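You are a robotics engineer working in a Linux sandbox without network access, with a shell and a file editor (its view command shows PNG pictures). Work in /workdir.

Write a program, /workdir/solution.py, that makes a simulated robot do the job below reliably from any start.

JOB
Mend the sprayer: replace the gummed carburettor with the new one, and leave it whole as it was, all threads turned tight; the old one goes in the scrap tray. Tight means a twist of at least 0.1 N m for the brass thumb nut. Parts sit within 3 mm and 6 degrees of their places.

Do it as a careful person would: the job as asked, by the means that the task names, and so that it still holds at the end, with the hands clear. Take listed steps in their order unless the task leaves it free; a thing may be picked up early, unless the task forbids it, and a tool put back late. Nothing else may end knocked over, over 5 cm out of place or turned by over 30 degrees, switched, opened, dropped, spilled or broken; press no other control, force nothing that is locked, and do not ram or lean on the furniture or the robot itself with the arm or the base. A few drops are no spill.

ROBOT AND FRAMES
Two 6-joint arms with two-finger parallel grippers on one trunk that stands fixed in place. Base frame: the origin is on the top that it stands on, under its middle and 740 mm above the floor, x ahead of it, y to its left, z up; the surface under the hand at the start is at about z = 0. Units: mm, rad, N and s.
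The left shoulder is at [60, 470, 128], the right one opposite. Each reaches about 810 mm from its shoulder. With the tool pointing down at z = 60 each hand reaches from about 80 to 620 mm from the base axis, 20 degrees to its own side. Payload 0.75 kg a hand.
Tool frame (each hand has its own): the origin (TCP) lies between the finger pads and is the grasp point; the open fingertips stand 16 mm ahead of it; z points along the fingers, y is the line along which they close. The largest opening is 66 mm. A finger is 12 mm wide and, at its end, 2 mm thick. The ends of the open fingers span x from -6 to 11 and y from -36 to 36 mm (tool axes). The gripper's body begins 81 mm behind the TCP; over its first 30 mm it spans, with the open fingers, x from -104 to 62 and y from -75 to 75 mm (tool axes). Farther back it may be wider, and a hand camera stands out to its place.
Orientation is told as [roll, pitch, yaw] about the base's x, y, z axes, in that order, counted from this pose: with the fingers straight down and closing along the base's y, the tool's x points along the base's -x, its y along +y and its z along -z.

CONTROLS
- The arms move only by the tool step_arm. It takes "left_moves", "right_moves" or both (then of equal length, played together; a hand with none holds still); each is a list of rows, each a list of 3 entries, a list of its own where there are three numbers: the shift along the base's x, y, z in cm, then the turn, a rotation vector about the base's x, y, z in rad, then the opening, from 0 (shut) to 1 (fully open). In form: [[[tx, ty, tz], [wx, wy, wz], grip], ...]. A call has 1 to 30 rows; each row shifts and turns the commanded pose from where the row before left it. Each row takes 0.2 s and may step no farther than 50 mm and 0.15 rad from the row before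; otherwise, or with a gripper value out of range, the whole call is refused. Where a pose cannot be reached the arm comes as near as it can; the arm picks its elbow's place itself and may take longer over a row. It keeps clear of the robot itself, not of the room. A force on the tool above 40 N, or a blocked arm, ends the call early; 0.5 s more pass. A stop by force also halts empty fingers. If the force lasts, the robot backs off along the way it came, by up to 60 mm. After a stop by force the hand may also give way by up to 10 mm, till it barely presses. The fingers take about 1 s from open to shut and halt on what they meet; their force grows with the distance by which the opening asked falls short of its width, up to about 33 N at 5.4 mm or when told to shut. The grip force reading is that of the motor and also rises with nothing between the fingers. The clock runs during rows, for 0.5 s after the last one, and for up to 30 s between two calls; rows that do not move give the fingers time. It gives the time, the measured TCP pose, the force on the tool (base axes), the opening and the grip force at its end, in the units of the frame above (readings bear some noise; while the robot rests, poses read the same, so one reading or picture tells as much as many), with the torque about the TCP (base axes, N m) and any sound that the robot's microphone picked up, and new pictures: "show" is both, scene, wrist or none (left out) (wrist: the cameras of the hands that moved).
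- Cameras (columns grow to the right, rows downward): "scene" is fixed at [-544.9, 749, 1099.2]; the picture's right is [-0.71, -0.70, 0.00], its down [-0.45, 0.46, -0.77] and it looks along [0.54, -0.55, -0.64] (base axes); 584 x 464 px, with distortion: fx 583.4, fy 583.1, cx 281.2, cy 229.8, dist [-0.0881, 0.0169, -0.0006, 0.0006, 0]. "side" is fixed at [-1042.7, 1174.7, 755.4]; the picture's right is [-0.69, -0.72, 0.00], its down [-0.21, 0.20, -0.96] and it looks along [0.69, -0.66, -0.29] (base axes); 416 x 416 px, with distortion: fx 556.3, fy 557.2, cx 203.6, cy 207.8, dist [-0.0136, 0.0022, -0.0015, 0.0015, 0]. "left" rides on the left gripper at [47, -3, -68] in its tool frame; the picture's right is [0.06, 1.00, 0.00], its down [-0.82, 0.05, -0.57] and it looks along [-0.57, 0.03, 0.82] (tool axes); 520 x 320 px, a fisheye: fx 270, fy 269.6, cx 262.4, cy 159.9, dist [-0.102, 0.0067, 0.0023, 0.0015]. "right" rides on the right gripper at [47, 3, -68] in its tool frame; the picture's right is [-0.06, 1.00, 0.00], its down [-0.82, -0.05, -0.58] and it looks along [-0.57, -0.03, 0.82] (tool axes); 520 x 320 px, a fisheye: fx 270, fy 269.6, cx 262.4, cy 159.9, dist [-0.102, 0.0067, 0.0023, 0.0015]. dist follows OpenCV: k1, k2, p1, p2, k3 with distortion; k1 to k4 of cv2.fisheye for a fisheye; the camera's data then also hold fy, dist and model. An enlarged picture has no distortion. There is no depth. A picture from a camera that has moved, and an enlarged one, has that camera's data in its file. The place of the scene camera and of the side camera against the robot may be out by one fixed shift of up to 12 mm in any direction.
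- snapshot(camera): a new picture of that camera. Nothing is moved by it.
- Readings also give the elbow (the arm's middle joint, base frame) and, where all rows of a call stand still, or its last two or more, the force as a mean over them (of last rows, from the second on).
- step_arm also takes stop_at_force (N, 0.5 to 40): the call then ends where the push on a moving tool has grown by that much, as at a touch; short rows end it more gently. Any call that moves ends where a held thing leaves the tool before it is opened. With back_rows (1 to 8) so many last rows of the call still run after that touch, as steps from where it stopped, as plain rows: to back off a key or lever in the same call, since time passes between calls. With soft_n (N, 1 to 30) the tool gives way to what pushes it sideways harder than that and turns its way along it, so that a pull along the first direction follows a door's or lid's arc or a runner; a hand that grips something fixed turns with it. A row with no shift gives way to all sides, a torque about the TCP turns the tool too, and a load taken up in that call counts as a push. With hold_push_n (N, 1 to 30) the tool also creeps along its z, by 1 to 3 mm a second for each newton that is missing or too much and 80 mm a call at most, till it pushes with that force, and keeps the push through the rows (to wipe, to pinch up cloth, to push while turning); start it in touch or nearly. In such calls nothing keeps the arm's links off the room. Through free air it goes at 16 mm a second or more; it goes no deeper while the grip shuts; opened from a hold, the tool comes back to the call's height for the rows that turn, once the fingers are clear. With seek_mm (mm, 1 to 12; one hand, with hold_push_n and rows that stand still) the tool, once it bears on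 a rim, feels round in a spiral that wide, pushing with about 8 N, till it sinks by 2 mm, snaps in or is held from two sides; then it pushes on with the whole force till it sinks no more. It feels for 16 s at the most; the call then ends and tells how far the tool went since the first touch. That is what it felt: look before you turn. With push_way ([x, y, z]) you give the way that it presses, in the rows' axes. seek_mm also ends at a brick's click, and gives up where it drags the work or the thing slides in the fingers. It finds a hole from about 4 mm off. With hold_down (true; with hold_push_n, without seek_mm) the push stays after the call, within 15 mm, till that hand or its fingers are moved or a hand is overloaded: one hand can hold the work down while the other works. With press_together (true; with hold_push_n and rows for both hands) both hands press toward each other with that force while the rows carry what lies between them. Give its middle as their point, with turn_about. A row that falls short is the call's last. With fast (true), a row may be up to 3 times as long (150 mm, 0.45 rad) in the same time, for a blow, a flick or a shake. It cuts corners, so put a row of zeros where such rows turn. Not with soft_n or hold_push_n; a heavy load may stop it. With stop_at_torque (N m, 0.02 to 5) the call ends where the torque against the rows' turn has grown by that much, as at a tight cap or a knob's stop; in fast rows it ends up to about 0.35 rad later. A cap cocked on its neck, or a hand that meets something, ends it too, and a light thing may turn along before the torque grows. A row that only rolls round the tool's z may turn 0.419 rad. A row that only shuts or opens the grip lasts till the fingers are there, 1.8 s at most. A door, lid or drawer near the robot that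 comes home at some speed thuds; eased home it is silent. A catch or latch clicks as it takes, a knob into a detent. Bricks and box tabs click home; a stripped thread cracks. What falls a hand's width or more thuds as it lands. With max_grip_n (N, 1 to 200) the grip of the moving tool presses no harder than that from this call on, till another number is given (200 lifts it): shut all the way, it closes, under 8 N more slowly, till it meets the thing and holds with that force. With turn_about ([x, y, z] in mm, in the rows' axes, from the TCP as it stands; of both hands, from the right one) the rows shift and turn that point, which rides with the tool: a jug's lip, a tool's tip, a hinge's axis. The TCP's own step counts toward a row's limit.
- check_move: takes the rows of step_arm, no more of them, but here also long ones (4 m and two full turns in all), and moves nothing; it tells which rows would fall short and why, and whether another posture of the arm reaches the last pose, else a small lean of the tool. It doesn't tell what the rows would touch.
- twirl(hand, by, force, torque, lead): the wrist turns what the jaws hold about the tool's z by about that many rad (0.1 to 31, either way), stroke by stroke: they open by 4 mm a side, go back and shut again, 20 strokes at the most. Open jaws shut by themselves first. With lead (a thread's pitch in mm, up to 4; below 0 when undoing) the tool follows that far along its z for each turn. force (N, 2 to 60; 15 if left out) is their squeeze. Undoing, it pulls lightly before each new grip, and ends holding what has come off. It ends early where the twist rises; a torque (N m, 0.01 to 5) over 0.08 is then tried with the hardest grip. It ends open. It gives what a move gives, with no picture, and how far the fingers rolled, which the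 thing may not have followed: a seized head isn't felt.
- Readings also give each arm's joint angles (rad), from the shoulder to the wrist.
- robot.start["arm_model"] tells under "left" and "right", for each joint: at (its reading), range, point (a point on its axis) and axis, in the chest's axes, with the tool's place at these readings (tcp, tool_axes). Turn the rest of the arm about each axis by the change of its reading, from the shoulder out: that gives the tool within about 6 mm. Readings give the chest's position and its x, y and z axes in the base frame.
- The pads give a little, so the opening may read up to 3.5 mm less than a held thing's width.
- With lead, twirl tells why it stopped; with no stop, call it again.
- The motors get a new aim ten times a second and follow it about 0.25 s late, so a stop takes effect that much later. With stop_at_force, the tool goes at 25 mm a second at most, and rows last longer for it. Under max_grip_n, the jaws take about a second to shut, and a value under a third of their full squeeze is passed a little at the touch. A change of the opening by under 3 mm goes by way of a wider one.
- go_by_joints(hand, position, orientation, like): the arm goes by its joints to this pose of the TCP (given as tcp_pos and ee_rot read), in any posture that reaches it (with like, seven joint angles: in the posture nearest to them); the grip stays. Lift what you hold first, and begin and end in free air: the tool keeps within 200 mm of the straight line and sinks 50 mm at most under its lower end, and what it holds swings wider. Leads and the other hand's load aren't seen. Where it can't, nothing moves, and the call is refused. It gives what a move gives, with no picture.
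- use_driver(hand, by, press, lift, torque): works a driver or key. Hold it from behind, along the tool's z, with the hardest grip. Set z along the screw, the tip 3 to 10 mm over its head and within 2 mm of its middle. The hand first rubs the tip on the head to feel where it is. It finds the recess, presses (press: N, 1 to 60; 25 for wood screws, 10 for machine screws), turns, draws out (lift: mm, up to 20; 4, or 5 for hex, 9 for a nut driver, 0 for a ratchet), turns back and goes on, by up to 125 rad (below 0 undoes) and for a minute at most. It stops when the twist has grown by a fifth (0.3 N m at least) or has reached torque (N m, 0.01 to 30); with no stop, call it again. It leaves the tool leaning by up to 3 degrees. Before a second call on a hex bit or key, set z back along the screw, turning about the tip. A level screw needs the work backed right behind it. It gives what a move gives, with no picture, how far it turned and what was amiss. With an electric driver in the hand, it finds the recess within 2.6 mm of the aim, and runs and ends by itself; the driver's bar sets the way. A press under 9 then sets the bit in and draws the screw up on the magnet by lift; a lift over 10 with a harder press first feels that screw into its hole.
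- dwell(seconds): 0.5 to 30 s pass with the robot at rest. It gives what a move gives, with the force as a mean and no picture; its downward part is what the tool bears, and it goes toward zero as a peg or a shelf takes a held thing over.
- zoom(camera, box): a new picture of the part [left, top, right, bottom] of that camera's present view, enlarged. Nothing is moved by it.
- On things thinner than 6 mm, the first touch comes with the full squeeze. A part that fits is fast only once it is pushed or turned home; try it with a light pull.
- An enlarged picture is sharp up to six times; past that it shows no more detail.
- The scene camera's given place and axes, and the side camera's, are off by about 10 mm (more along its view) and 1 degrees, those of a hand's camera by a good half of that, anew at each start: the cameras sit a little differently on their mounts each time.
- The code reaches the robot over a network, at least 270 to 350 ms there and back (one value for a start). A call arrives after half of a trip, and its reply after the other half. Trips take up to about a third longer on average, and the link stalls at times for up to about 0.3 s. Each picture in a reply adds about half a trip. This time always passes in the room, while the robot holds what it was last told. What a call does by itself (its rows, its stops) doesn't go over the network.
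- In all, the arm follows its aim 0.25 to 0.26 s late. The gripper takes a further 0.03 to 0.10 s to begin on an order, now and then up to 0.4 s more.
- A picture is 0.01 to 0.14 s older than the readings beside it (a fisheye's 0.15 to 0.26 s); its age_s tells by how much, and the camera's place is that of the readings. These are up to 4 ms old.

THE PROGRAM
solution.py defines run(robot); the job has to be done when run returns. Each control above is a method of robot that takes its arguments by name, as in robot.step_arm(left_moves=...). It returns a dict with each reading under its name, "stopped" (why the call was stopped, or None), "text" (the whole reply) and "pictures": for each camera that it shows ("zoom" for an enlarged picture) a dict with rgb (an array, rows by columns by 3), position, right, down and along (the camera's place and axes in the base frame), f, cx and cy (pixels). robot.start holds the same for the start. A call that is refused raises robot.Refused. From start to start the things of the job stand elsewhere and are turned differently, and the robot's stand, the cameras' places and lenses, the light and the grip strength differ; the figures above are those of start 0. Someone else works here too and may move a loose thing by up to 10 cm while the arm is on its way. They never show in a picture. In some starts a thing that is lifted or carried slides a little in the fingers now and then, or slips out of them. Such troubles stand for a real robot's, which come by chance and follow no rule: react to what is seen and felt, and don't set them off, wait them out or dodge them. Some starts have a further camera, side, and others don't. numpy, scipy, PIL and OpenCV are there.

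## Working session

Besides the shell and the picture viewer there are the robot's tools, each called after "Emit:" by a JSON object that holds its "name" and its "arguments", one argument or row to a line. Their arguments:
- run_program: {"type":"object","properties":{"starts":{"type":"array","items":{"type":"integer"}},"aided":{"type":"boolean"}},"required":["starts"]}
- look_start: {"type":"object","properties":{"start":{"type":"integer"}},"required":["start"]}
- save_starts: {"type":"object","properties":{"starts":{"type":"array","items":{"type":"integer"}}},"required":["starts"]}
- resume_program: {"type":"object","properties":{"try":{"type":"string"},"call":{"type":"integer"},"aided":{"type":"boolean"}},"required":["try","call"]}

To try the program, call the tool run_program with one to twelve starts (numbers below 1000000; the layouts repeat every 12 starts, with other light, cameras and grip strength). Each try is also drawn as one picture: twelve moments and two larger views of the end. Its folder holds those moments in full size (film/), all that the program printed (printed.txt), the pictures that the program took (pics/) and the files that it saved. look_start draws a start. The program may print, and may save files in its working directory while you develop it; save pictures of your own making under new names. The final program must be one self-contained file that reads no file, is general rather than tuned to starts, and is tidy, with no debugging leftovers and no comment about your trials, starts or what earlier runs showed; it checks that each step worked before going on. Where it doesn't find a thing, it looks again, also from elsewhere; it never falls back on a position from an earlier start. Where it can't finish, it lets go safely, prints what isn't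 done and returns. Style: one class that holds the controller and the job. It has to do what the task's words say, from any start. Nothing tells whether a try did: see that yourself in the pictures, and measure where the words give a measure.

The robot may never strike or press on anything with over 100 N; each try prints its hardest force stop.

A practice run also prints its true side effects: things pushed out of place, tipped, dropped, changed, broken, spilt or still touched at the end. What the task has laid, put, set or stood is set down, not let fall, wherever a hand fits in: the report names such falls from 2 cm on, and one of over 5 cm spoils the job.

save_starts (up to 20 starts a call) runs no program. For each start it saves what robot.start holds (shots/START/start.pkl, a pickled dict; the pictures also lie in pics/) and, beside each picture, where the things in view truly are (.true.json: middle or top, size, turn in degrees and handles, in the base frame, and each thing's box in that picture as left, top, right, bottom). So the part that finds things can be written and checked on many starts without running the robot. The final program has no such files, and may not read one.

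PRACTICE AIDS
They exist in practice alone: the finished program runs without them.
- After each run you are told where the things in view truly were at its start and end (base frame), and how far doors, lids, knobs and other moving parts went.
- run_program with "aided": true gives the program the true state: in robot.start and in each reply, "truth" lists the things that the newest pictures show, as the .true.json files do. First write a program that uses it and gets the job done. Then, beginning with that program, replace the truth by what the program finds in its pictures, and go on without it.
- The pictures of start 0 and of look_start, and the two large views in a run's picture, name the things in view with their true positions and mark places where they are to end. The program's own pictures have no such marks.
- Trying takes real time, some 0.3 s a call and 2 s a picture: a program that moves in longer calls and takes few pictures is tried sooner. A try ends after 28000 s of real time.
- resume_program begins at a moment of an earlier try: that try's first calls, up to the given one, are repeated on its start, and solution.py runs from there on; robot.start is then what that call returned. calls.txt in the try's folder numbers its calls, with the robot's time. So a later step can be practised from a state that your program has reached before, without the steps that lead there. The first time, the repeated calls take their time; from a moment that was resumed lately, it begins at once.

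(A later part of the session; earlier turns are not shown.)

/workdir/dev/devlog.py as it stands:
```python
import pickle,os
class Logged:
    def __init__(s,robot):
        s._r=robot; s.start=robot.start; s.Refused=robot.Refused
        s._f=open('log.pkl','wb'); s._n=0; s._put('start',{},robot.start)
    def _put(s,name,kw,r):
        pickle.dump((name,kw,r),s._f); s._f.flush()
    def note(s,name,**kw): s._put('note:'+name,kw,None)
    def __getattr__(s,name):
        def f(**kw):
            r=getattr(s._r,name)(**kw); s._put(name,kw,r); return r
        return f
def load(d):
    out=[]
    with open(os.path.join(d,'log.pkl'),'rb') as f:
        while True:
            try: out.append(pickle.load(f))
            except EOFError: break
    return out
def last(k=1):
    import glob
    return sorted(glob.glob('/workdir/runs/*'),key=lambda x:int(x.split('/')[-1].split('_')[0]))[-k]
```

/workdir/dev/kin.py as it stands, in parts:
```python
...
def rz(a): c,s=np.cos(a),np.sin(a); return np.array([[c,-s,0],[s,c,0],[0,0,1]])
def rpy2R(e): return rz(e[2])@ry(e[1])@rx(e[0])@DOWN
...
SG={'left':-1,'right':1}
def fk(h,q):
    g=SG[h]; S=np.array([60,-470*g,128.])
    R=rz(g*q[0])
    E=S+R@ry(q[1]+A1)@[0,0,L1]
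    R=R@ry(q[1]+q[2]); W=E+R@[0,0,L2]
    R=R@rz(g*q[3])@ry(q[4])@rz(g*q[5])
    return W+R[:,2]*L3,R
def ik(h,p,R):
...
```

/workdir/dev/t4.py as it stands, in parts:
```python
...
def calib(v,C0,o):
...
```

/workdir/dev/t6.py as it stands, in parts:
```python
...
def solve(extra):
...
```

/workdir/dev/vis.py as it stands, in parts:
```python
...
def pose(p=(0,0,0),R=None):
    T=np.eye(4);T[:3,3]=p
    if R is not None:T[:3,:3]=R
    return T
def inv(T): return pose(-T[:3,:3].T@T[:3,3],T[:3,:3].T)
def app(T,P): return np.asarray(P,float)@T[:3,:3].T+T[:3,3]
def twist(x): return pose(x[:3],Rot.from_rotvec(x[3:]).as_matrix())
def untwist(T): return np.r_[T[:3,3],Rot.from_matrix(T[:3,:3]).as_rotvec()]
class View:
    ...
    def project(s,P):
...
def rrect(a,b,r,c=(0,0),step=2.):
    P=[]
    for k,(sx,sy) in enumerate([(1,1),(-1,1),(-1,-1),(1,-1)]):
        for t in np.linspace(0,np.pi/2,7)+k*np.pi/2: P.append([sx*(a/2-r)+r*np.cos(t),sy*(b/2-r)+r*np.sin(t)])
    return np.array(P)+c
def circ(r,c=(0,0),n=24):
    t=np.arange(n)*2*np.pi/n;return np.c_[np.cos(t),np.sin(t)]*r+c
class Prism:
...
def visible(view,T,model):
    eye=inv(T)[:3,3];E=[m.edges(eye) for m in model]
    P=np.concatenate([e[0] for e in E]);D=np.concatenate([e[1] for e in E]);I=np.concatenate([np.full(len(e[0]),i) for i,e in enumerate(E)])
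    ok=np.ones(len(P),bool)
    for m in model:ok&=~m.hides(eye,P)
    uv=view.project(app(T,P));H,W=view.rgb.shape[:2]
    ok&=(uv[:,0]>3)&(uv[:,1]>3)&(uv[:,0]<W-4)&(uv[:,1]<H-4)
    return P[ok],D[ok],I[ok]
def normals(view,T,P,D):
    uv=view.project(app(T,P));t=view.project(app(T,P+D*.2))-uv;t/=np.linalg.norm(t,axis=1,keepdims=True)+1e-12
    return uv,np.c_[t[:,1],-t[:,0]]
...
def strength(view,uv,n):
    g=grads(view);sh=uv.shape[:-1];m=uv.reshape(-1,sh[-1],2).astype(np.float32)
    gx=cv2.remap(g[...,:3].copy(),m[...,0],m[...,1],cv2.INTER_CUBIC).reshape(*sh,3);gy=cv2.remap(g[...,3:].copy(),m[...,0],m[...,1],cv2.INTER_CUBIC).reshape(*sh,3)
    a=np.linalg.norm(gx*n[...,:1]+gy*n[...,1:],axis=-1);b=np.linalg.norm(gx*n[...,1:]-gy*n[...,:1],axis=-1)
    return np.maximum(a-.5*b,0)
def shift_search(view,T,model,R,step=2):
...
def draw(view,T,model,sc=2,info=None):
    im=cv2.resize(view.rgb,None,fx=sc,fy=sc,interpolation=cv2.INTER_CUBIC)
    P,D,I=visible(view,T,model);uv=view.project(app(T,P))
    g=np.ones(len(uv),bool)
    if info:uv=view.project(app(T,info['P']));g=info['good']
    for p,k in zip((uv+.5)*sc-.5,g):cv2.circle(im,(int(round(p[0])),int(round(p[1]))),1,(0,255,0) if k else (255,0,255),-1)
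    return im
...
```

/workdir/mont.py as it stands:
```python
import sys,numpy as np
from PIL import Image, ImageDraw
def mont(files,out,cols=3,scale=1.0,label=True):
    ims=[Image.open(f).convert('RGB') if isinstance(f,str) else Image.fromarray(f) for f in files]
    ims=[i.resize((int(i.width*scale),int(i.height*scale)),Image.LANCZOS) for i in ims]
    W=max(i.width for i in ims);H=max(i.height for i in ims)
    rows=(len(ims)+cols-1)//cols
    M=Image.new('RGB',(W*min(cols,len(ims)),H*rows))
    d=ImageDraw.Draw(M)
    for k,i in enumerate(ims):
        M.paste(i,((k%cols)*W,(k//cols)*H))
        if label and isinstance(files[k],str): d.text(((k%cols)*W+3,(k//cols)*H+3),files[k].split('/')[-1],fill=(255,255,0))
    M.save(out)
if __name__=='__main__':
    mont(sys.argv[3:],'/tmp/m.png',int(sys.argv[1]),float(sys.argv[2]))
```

View /tmp/m.png

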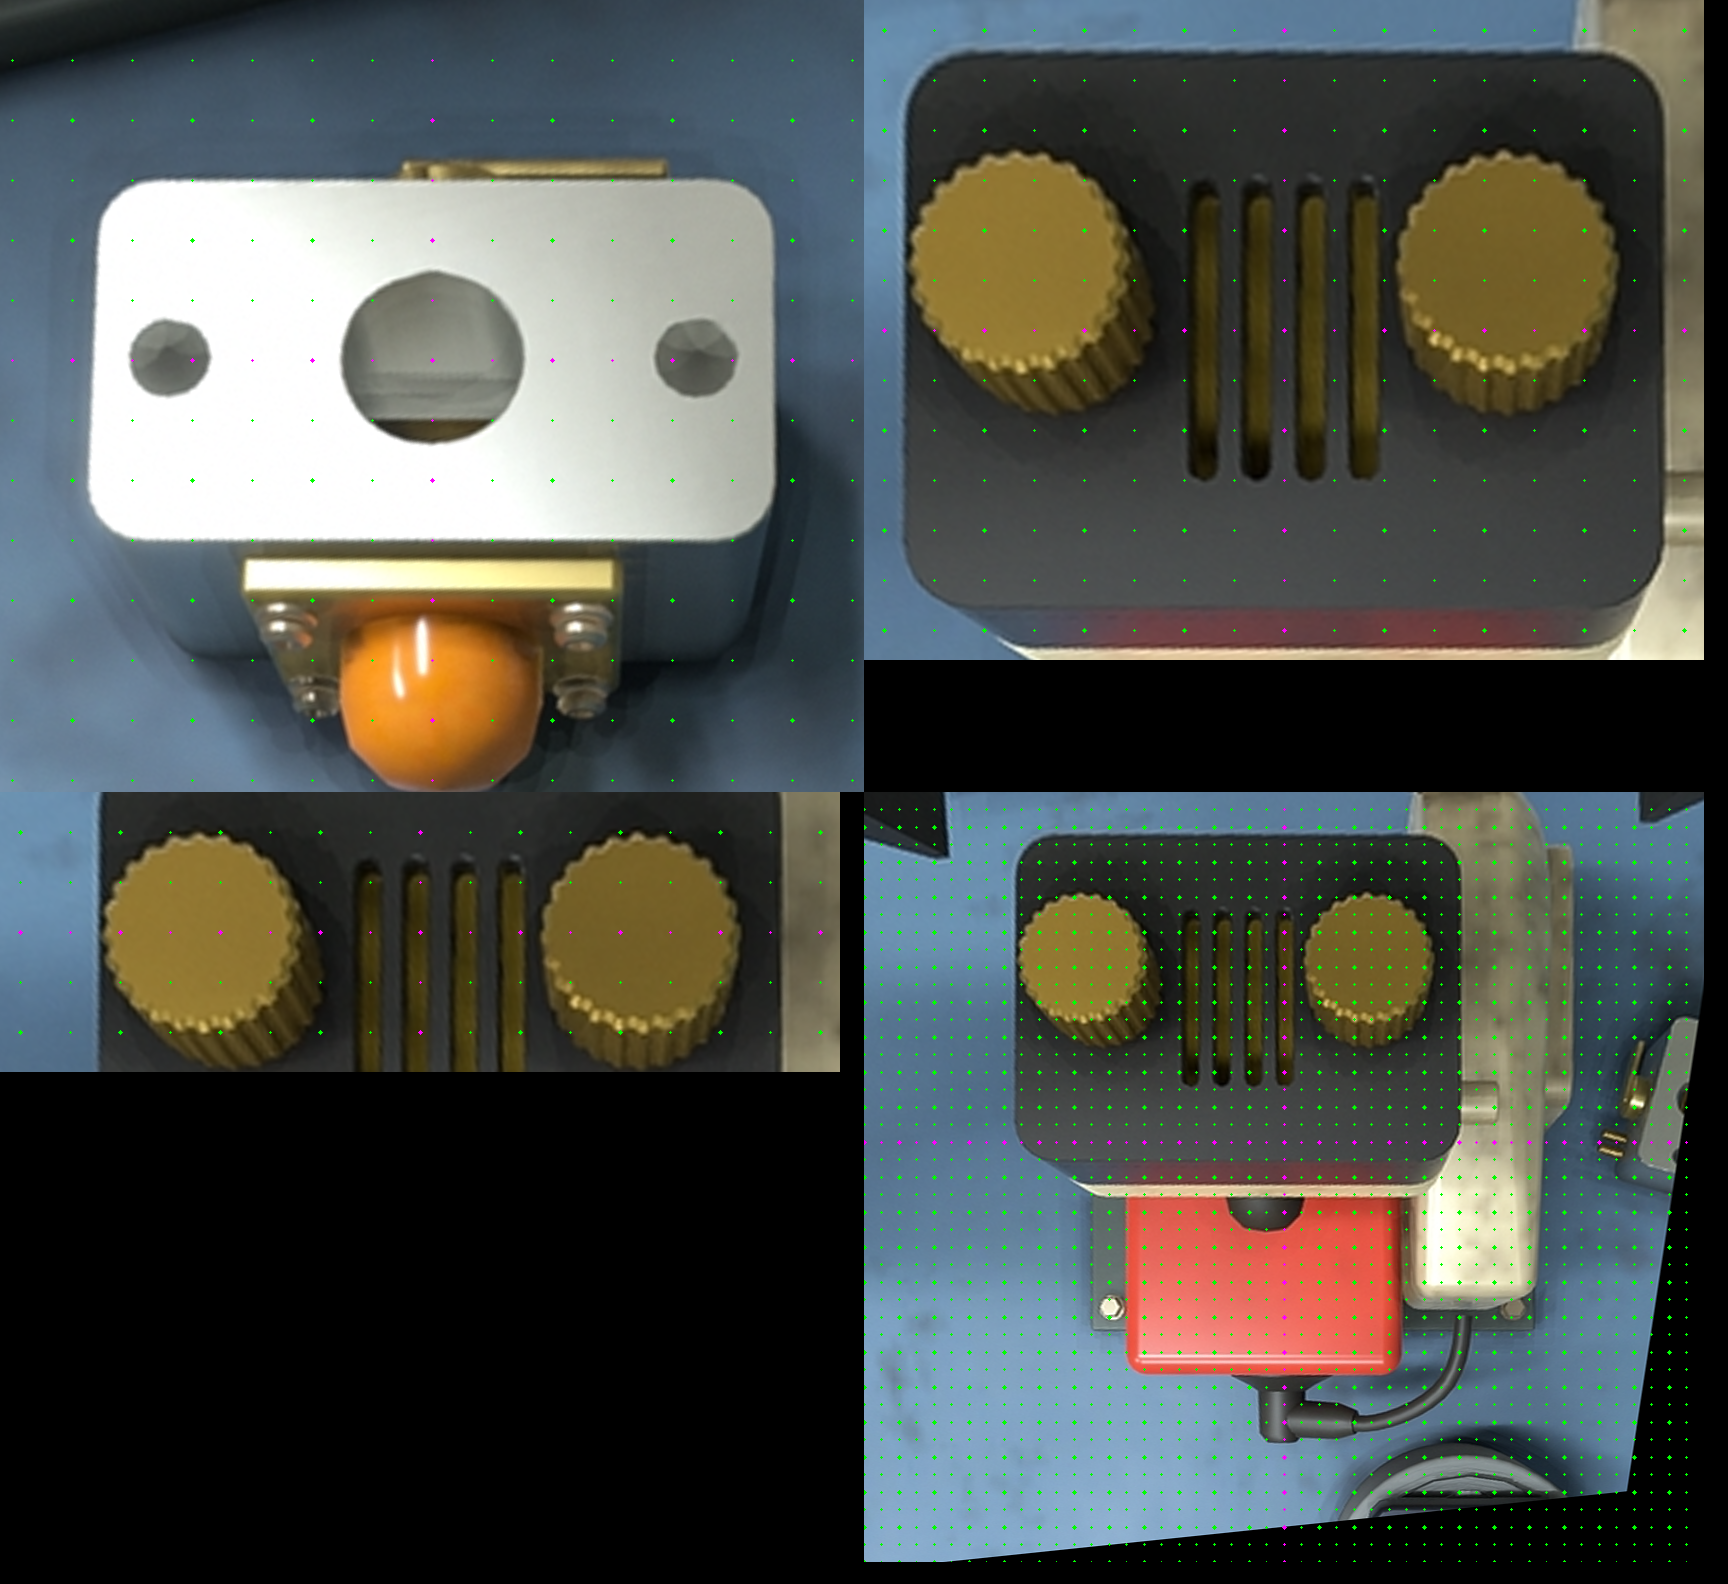

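```bash
cd /workdir && cat >> dev/vis.py <<'EOF'
def fit(view,T,model,ranges=(8,5,3,2,2),sig=(10,10,10,.1,.1,.1),mask=None,T0=None):
    T0=T.copy() if T0 is None else T0;Wp=np.diag(1/np.array(sig)**2)
    for R in ranges:
        P,D,I=visible(view,T,model);uv,n=normals(view,T,P,D)
        if mask is not None:
            k=~mask[uv[:,1].astype(int),uv[:,0].astype(int)];P,D,I,uv,n=P[k],D[k],I[k],uv[k],n[k]
        s=np.arange(-R-1.5,R+1.51,.5);S=strength(view,uv[:,None]+s[None,:,None]*n[:,None],n[:,None])
        a,b,c=S[:,:-2],S[:,1:-1],S[:,2:];pk=(b>=a)&(b>c)
        off=s[1:-1]+np.clip(.25*(a-c)/np.minimum(a-2*b+c,-1e-6),-.5,.5);val=np.where(pk,np.tanh(np.maximum(b-1,0)/6),0)
        for it in range(5):
            res=lambda T:((view.project(app(T,P))-uv)*n).sum(1)
            r0=res(T);J=np.array([(res(T@twist(e*1e-4))-r0)/1e-4 for e in np.eye(6)]).T
            d=r0[:,None]-off;sg=max(R*.5*.85**it,.7);W=val/(1+(d/sg)**2)**(1.5);k=W.argmax(1);i=np.arange(len(k));r=d[i,k];w=W[i,k]
            A=J.T@(J*w[:,None])+Wp;T=T@twist(-np.linalg.solve(A,J.T@(w*r)+Wp@untwist(inv(T0)@T)))
    good=(val[i,k]>.15)&(abs(r)<1)
    return T,dict(score=good.mean(),rms=np.sqrt((r[good]**2).mean()),n=len(r),cov=np.linalg.inv(A),A=A-Wp,uv=uv,good=good,r=r,I=I,P=P,q=uv+n*off[i,k][:,None],nrm=n,w=w)
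def slot(x):return rrect(3,30,1.45,(x,0))
def nut(x=0,z=0):return Prism(circ(9.6,(x,0)),z+3,z+14.6,bottom=False)
COVER=[Prism(rrect(76,56,7.5),-20,0,marks=[slot(x) for x in (-8.1,-2.7,2.7,8.1)]),Prism(rrect(76,56,7.5),-32,-20,top=False)]
CARB=[Prism(rrect(57,30,4.5),-30,0,marks=[circ(3.25,(22,0)),circ(3.25,(-22,0)),circ(7.5)],step=1.5),Prism(rrect(30,3,.1,(0,-16.3)),-28,-2,False,False,False),Prism(circ(9,(0,-24)),-24,-6,False,False,False)]
def finger_mask(view,C,o):
    m=np.zeros(view.rgb.shape[:2],np.uint8)
    edge=np.array([[-29,6.5,-53],[-5,0,14],[-5,0,16],[5.5,0,16],[5.5,2.3,16],[15,24,-33.7],[30,30,-45],[30,45,-60],[0,45,-60]])
    P=np.concatenate([np.linspace(a,b,12) for a,b in zip(edge,np.roll(edge,-1,0))])+[0,o/2,0]
    for sg in (1,-1):cv2.fillPoly(m,[np.clip(view.project(app(inv(C),P*[1,sg,1])),-3000,3000).round().astype(np.int32)],1)
    return cv2.dilate(m,np.ones((7,7),np.uint8))>0
EOF
cat > dev/t8.py <<'EOF'
import sys;sys.path.insert(0,'/workdir/dev');sys.path.insert(0,'/workdir')
from vis import *
from devlog import *
from mont import mont
from t4 import calib
import pickle
np.set_printoptions(precision=2,suppress=True,linewidth=200)
for run in ('006_start3','006_start7'):
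    L=load('/workdir/runs/'+run);d=L[0][2];tr={t['name']:t for t in d['truth']}
    h='left' if tr['black filter cover']['centre'][1]>0 else 'right'
    v=View(d['pictures'][h]);C0=inv(pose(d[h+'_tcp_pos'],rpy2R(d[h+'_ee_rot'])))@v.T;C,info=calib(v,C0,66);print(info['score'],C[:3,3]-C0[:3,3])
    E=pose(np.add(tr['black filter cover']['centre'],[0,0,10]),rz(np.radians(tr['black filter cover']['yaw'])))
    t=tr['new carburettor'];N=pose(np.add(t['centre'],[0,0,15]),rz(np.radians(t['yaw'])))@pose([0,4.5,0])
    obs=[];ims=[];err=np.eye(4);k=0
    for n,kw,r in L:
        if n=='step_arm':r0=r
        if n=='snapshot':
            v=View(r['pictures'][h]);Tt=pose(r0[h+'_tcp_pos'],rpy2R(r0[h+'_ee_rot']));O,m=(E,COVER+[nut(22),nut(-22)]) if k<16 else (N,CARB)
            T=inv(Tt@err@C)@O;T=shift_search(v,T,m,40 if k in(0,16) else 24,2);mask=finger_mask(v,C,66)
            T,info=fit(v,T,m,mask=mask,ranges=(8,6,4,3,2,2));e=inv(Tt)@O@inv(T)@inv(C)
            if info['score']>.6:
                obs.append((ik(h,Tt[:3,3],Tt[:3,:3]),T,info['A'],k>=16,Tt))
                if k<16:err=e
            x=untwist(e);print(k,Tt[:3,3],x[:3],np.degrees(x[3:]),'%.2f %.2f'%(info['score'],info['rms']),np.degrees(np.sqrt(np.diag(info['cov']))[3:])*.5);k+=1
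            if k in(1,8,17,21):ims.append(draw(v,T,m,2,info)[:400,200:900])
    pickle.dump((h,C,E,N,obs),open(f'/tmp/obs_{run}.pkl','wb'))
mont(ims,'/tmp/m.png',2)
EOF
time python3 dev/t8.py
```

```text
0.9948979591836735 [ 0.64 -3.87  1.81]
0 [135.7  39.9 290.5] [-1.89 -0.84 -1.02] [-1.46 -3.02 -1.77] 0.95 0.35 [0.11 0.15 0.09]
1 [141.2  36.7 261.5] [-2.25 -0.21 -0.65] [-1.17 -3.14 -1.57] 0.89 0.39 [0.09 0.13 0.08]
2 [138.2  66.8 292.5] [-2.78  0.92  0.58] [-0.91 -2.86 -0.23] 0.93 0.37 [0.11 0.1  0.08]
3 [165.8  42.9 299.8] [-0.99 -1.24  0.49] [-1.96 -2.88 -2.3 ] 0.97 0.42 [0.24 0.23 0.1 ]
4 [114.5  36.7 269.7] [-3.34 -0.76 -1.99] [-0.49 -2.98 -1.41] 0.92 0.39 [0.1  0.14 0.11]
5 [144.1  53.6 285.6] [-0.67  3.31 -0.95] [-2.74 -1.92 -1.42] 0.93 0.37 [0.1  0.1  0.07]
6 [151.3  55.2 282.1] [ 4.25  4.48 -0.63] [-3.76 -0.7  -1.83] 0.90 0.44 [0.15 0.12 0.09]
7 [161.8  54.  277.3] [ 6.53  4.46 -0.59] [-2.21  1.83 -1.45] 0.90 0.46 [0.1  0.1  0.07]
8 [171.   45.6 277.1] [ 9.31  1.46 -1.29] [ 0.07  2.27 -1.59] 0.87 0.37 [0.12 0.14 0.09]
9 [172.2  34.7 279.4] [ 9.38 -2.36 -0.94] [ 1.63  1.25 -1.83] 0.86 0.41 [0.13 0.17 0.1 ]
10 [162.9  49.1 272. ] [ 6.47  3.84 -0.68] [-2.59  2.02 -1.47] 0.85 0.43 [0.09 0.1  0.06]
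11 [142.7  51.6 277.3] [-0.46  3.24 -1.25] [-2.83 -2.05 -1.62] 0.93 0.35 [0.1  0.15 0.08]
12 [138.4  43.7 287.9] [-2.25 -1.02 -1.17] [-1.54 -2.96 -1.66] 0.94 0.35 [0.1  0.15 0.08]
13 [142.5  28.9 279.2] [-0.31 -3.89 -1.07] [ 0.87 -3.01 -1.59] 0.85 0.50 [0.12 0.11 0.08]
14 [152.2  24.5 278.8] [ 2.38 -5.42 -1.43] [ 2.63 -1.23 -1.82] 0.88 0.41 [0.16 0.11 0.08]
15 [140.8  36.5 287.3] [-1.24 -0.31 -0.89] [-1.11 -2.97 -1.83] 0.91 0.36 [0.11 0.15 0.09]
16 [227.1 177.4 250.6] [-39.18   4.11  -2.3 ] [-1.64  7.05  0.38] 0.97 0.42 [0.34 0.53 0.21]
17 [229.6 177.4 203.2] [-36.96  -0.01  -2.23] [-2.9   8.98  0.96] 0.96 0.39 [0.3  0.45 0.17]
18 [235.7 176.1 162.6] [-8.58 -7.67  1.45] [-5.97  0.35 -0.53] 0.87 0.44 [0.44 0.28 0.18]
19 [236.5 215.  148.6] [-2.85  2.72  2.6 ] [-2.52 -0.08  0.61] 0.79 0.47 [0.31 0.3  0.24]
20 [242.2 203.7 120.5] [-0.72  2.11  2.49] [-2.42 -0.09  0.91] 0.78 0.44 [0.27 0.25 0.21]
21 [231.5 177.  175.9] [-4.97 -5.22  1.52] [-4.65 -1.45 -0.72] 0.86 0.49 [0.47 0.34 0.21]
22 [252.7 196.3 176.3] [-21.3    7.76  -4.25] [-1.31 11.45 -1.31] 0.88 0.45 [0.27 0.39 0.17]
0.968421052631579 [-6.6  -5.71  5.22]
0 [125.5 -42.2 291.6] [ 2.4  -6.05 -1.7 ] [ 0.88  1.85 -1.86] 0.95 0.40 [0.12 0.16 0.09]
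1 [128.6 -37.4 264.6] [ 1.99 -6.35 -1.59] [ 0.66  2.19 -1.77] 0.93 0.45 [0.1  0.13 0.08]
2 [128.2 -65.2 289.1] [ 3.3  -5.96 -2.42] [ 0.17  1.81 -1.  ] 0.92 0.42 [0.11 0.1  0.08]
3 [155.4 -41.3 299.8] [ 4.11 -5.03 -4.42] [ 0.91  1.59 -2.22] 0.97 0.33 [0.22 0.23 0.09]
4 [107.1 -38.1 270.2] [ 0.53 -6.6   0.77] [ 1.14  2.68 -1.68] 0.84 0.44 [0.1  0.13 0.1 ]
5 [131.9 -53.2 285.3] [ 6.37 -5.51 -0.87] [-0.98  1.72 -2.19] 0.78 0.43 [0.11 0.11 0.08]
6 [141.9 -53.7 281.7] [10.09 -2.66 -1.33] [-2.71  0.07 -1.79] 0.91 0.43 [0.15 0.11 0.08]
7 [151.6 -53.9 278.2] [ 9.75  2.69 -0.9 ] [-2.18 -1.38 -1.35] 0.87 0.47 [0.11 0.1  0.07]
8 [160.7 -46.2 277.2] [ 6.73  5.29 -1.23] [-1.18 -2.45 -1.52] 0.94 0.35 [0.1  0.14 0.08]
9 [161.3 -34.3 278.7] [ 3.34  5.7  -1.77] [ 0.16 -2.72 -1.69] 0.86 0.37 [0.11 0.15 0.08]
10 [154.6 -50.2 273. ] [9.02 7.03 0.82] [ 1.47 -1.31 -1.34] 0.81 0.47 [0.1  0.12 0.07]
11 [132.2 -50.6 279.1] [ 5.51 -3.84 -2.9 ] [ 0.4   3.02 -1.65] 0.83 0.48 [0.13 0.11 0.08]
12 [129.8 -43.1 284.8] [ 2.   -6.21 -1.35] [ 0.67  2.08 -1.89] 0.94 0.40 [0.11 0.15 0.08]
13 [130.3 -29.6 279.2] [-2.47 -4.43 -2.01] [ 1.44  1.72 -1.81] 0.83 0.46 [0.12 0.15 0.08]
14 [142.6 -24.2 279.5] [-3.65  1.23 -2.15] [ 2.63  0.16 -1.82] 0.79 0.43 [0.17 0.12 0.08]
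15 [132.2 -35.9 285.3] [ 1.85 -5.91 -1.76] [ 0.8   2.01 -1.89] 0.96 0.42 [0.12 0.16 0.08]
16 [ 130.5 -208.1  255.5] [ 8.5  -4.18  3.41] [ 0.62  0.94 -0.66] 0.87 0.38 [0.25 0.36 0.19]
17 [ 133.8 -202.8  200.6] [ 5.14 -5.06  1.91] [ 0.27  1.69 -0.09] 0.85 0.40 [0.22 0.28 0.17]
18 [ 140.5 -202.4  160.1] [ 4.3  -5.07  1.05] [0.39 1.72 0.02] 0.84 0.42 [0.19 0.24 0.14]
19 [ 140.4 -241.3  150. ] [ 4.38 -1.79 -0.49] [ 0.74  1.52 -0.46] 0.84 0.42 [0.33 0.22 0.18]
20 [ 144.5 -230.4  119. ] [ 3.33 -2.69 -0.4 ] [ 0.34  1.54 -0.2 ] 0.79 0.39 [0.28 0.18 0.15]
21 [ 138.1 -204.4  174.3] [ 4.8  -4.55  0.84] [ 0.62  1.74 -0.21] 0.87 0.42 [0.2  0.26 0.15]
22 [ 157.3 -222.1  181.6] [-19.59   7.28  -4.  ] [ 0.31 10.7  -1.3 ] 0.96 0.45 [0.28 0.43 0.16]
real	0m35.419s
user	0m38.693s
sys	0m1.583s
```

View /tmp/m.png

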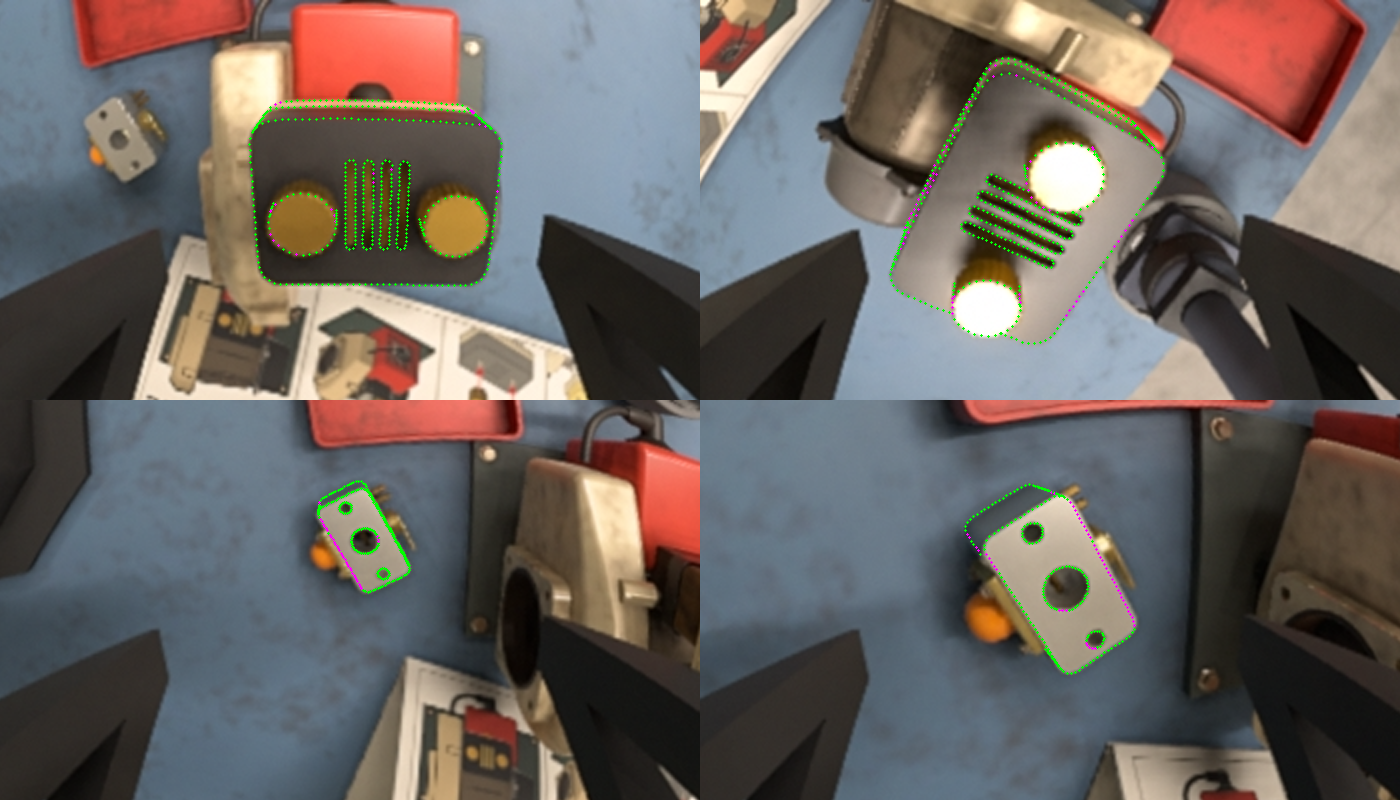

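```bash
cd /workdir && cat > dev/t9.py <<'EOF'
import sys;sys.path.insert(0,'/workdir/dev');sys.path.insert(0,'/workdir')
from vis import *
import pickle
from scipy.optimize import least_squares
np.set_printoptions(precision=2,suppress=True,linewidth=200)
def sag(h,q):
    u=q[1]+A1;f=q[1]+q[2];p,R=fk(h,q);a=SG[h]*q[0];t=R[0,2]*np.cos(a)+R[1,2]*np.sin(a)
    t3=np.sin(f)+.25*t;t1=t3+1.5*np.sin(u)
    return t1,t3,t
for run,bad in (('006_start3',[16,17,18,21,22]),('006_start7',[10,11,22])):
    h,C,E,N,obs=pickle.load(open(f'/tmp/obs_{run}.pkl','rb'))
    obs=[o for i,o in enumerate(obs) if i not in bad]
    def res(z,raw=False):
        out=[]
        for q,T,A,isN,Tt in obs:
            s=sag(h,q);qq=q+z[:6]+np.array([0,z[6]*s[0],z[7]*s[1],0,z[8]*s[2],0])
            O=N@twist([z[15],z[16],0,0,0,z[17]]) if isN else E
            e=untwist(inv(T)@inv(pose(*fk(h,qq))@twist(z[9:15])@C)@O)
            out.append(e if raw else e/(np.array([.3,.3,.4,.004,.004,.003])*(2 if isN else 1)))
        if raw:return np.array(out)
        return np.r_[np.ravel(out),z/sg]
    for name,sg in (('off',np.r_[[.05]*6,[1e-6]*3,5,5,5,[.003]*3,1,1,.01]),('sag',np.r_[[.05]*6,[.05]*3,5,5,5,[.003]*3,1,1,.01])):
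        z=least_squares(res,np.zeros(18),x_scale=sg,loss='soft_l1').x;r=res(z,True)*[1,1,1,57.3,57.3,57.3]
        print(run,name,np.degrees(z[:9]),z[9:12],np.degrees(z[12:15]),'rms',np.sqrt((r**2).mean(0)))
    print(r)
EOF
time python3 dev/t9.py
```

```text
006_start3 off [ 0.61  0.32 -0.35 -3.03  0.22  1.33 -0.    0.    0.  ] [ 3.49 -0.33 -1.42] [-0.37 -0.21 -0.  ] rms [0.19 0.36 1.25 0.55 0.39 0.11]
006_start3 sag [ 0.6   1.53 -0.18 -3.02  0.46  1.32 -0.66 -0.5   0.53] [ 3.57 -0.3  -0.63] [-0.34 -0.24 -0.  ] rms [0.24 0.32 0.36 0.41 0.45 0.11]
[[ 0.05 -0.1   0.18 -0.   -0.45  0.04]
 [ 0.31 -0.25 -0.41 -0.04 -0.18  0.08]
 [ 0.1  -0.04  0.26 -0.04  0.58 -0.18]
 [-0.32  0.6   0.08  0.   -0.74  0.08]
 [ 0.37 -0.93 -0.06  0.18  0.02 -0.12]
 [-0.01  0.1   0.34 -0.02  0.01 -0.13]
 [ 0.18  0.03  0.14 -0.66  0.75  0.29]
 [-0.28  0.22 -0.37  0.14  0.04 -0.05]
 [-0.03  0.12  0.24  0.55 -0.32  0.02]
 [-0.35 -0.03 -0.03  0.67 -0.48  0.15]
 [-0.05  0.09 -0.67 -0.28  0.03 -0.13]
 [ 0.18 -0.07  0.25 -0.17 -0.05 -0.06]
 [ 0.   -0.16  0.28  0.08 -0.51  0.05]
 [-0.24 -0.08 -0.02 -0.1  -0.23 -0.09]
 [-0.53 -0.47  0.04 -0.33  0.19  0.05]
 [-0.02  0.41  0.06  0.03 -0.13 -0.01]
 [ 0.16  0.07 -0.94 -0.92 -0.86 -0.07]
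 [ 0.18 -0.1  -0.45 -0.79 -0.72  0.  ]]
006_start7 off [-1.3  -0.6   0.47  2.22  0.99 -2.42 -0.   -0.   -0.  ] [3.59 0.17 0.89] [ 0.16 -0.23 -0.01] rms [0.16 0.24 0.78 0.37 0.41 0.31]
006_start7 sag [-1.32 -0.14  1.3   2.25  1.11 -2.43 -0.23 -1.02  0.27] [3.67 0.1  0.97] [ 0.11 -0.27 -0.01] rms [0.16 0.25 0.66 0.32 0.43 0.31]
[[ 0.13 -0.03  0.23  0.14 -0.25  0.01]
 [ 0.24  0.05 -0.14 -0.14 -0.08  0.08]
 [ 0.34 -0.19  0.35 -0.06  0.39  0.07]
 [ 0.   -0.2   0.21  0.27 -0.72  0.25]
 [-0.11 -0.07  0.35 -0.65  0.03  0.03]
 [-0.34  0.3  -0.74  0.06  0.03  0.44]
 [-0.1  -0.09 -0.03 -0.54  0.5   0.05]
 [ 0.17 -0.24 -0.41 -0.21  0.14 -0.37]
 [-0.08 -0.01 -0.28 -0.16 -0.21 -0.23]
 [-0.28  0.33  0.09 -0.01 -0.5  -0.12]
 [-0.02  0.13 -0.1  -0.07 -0.05  0.13]
 [ 0.   -0.14  0.27 -0.13  0.77 -0.01]
 [ 0.05  0.21  0.32 -0.31  0.42 -0.07]
 [-0.12  0.05 -0.1  -0.02 -0.22 -0.05]
 [ 0.11 -0.26 -2.22 -0.69 -1.02 -0.24]
 [ 0.08 -0.11 -1.16 -0.08 -0.52 -0.42]
 [ 0.13 -0.39 -0.36 -0.17 -0.38 -0.22]
 [ 0.03  0.25  0.72 -0.61  0.05  0.71]
 [ 0.14  0.62  0.69 -0.15  0.03  0.79]
 [-0.15 -0.35 -0.18 -0.38 -0.29 -0.09]]
real	0m12.080s
user	0m12.078s
sys	0m0.105s
```

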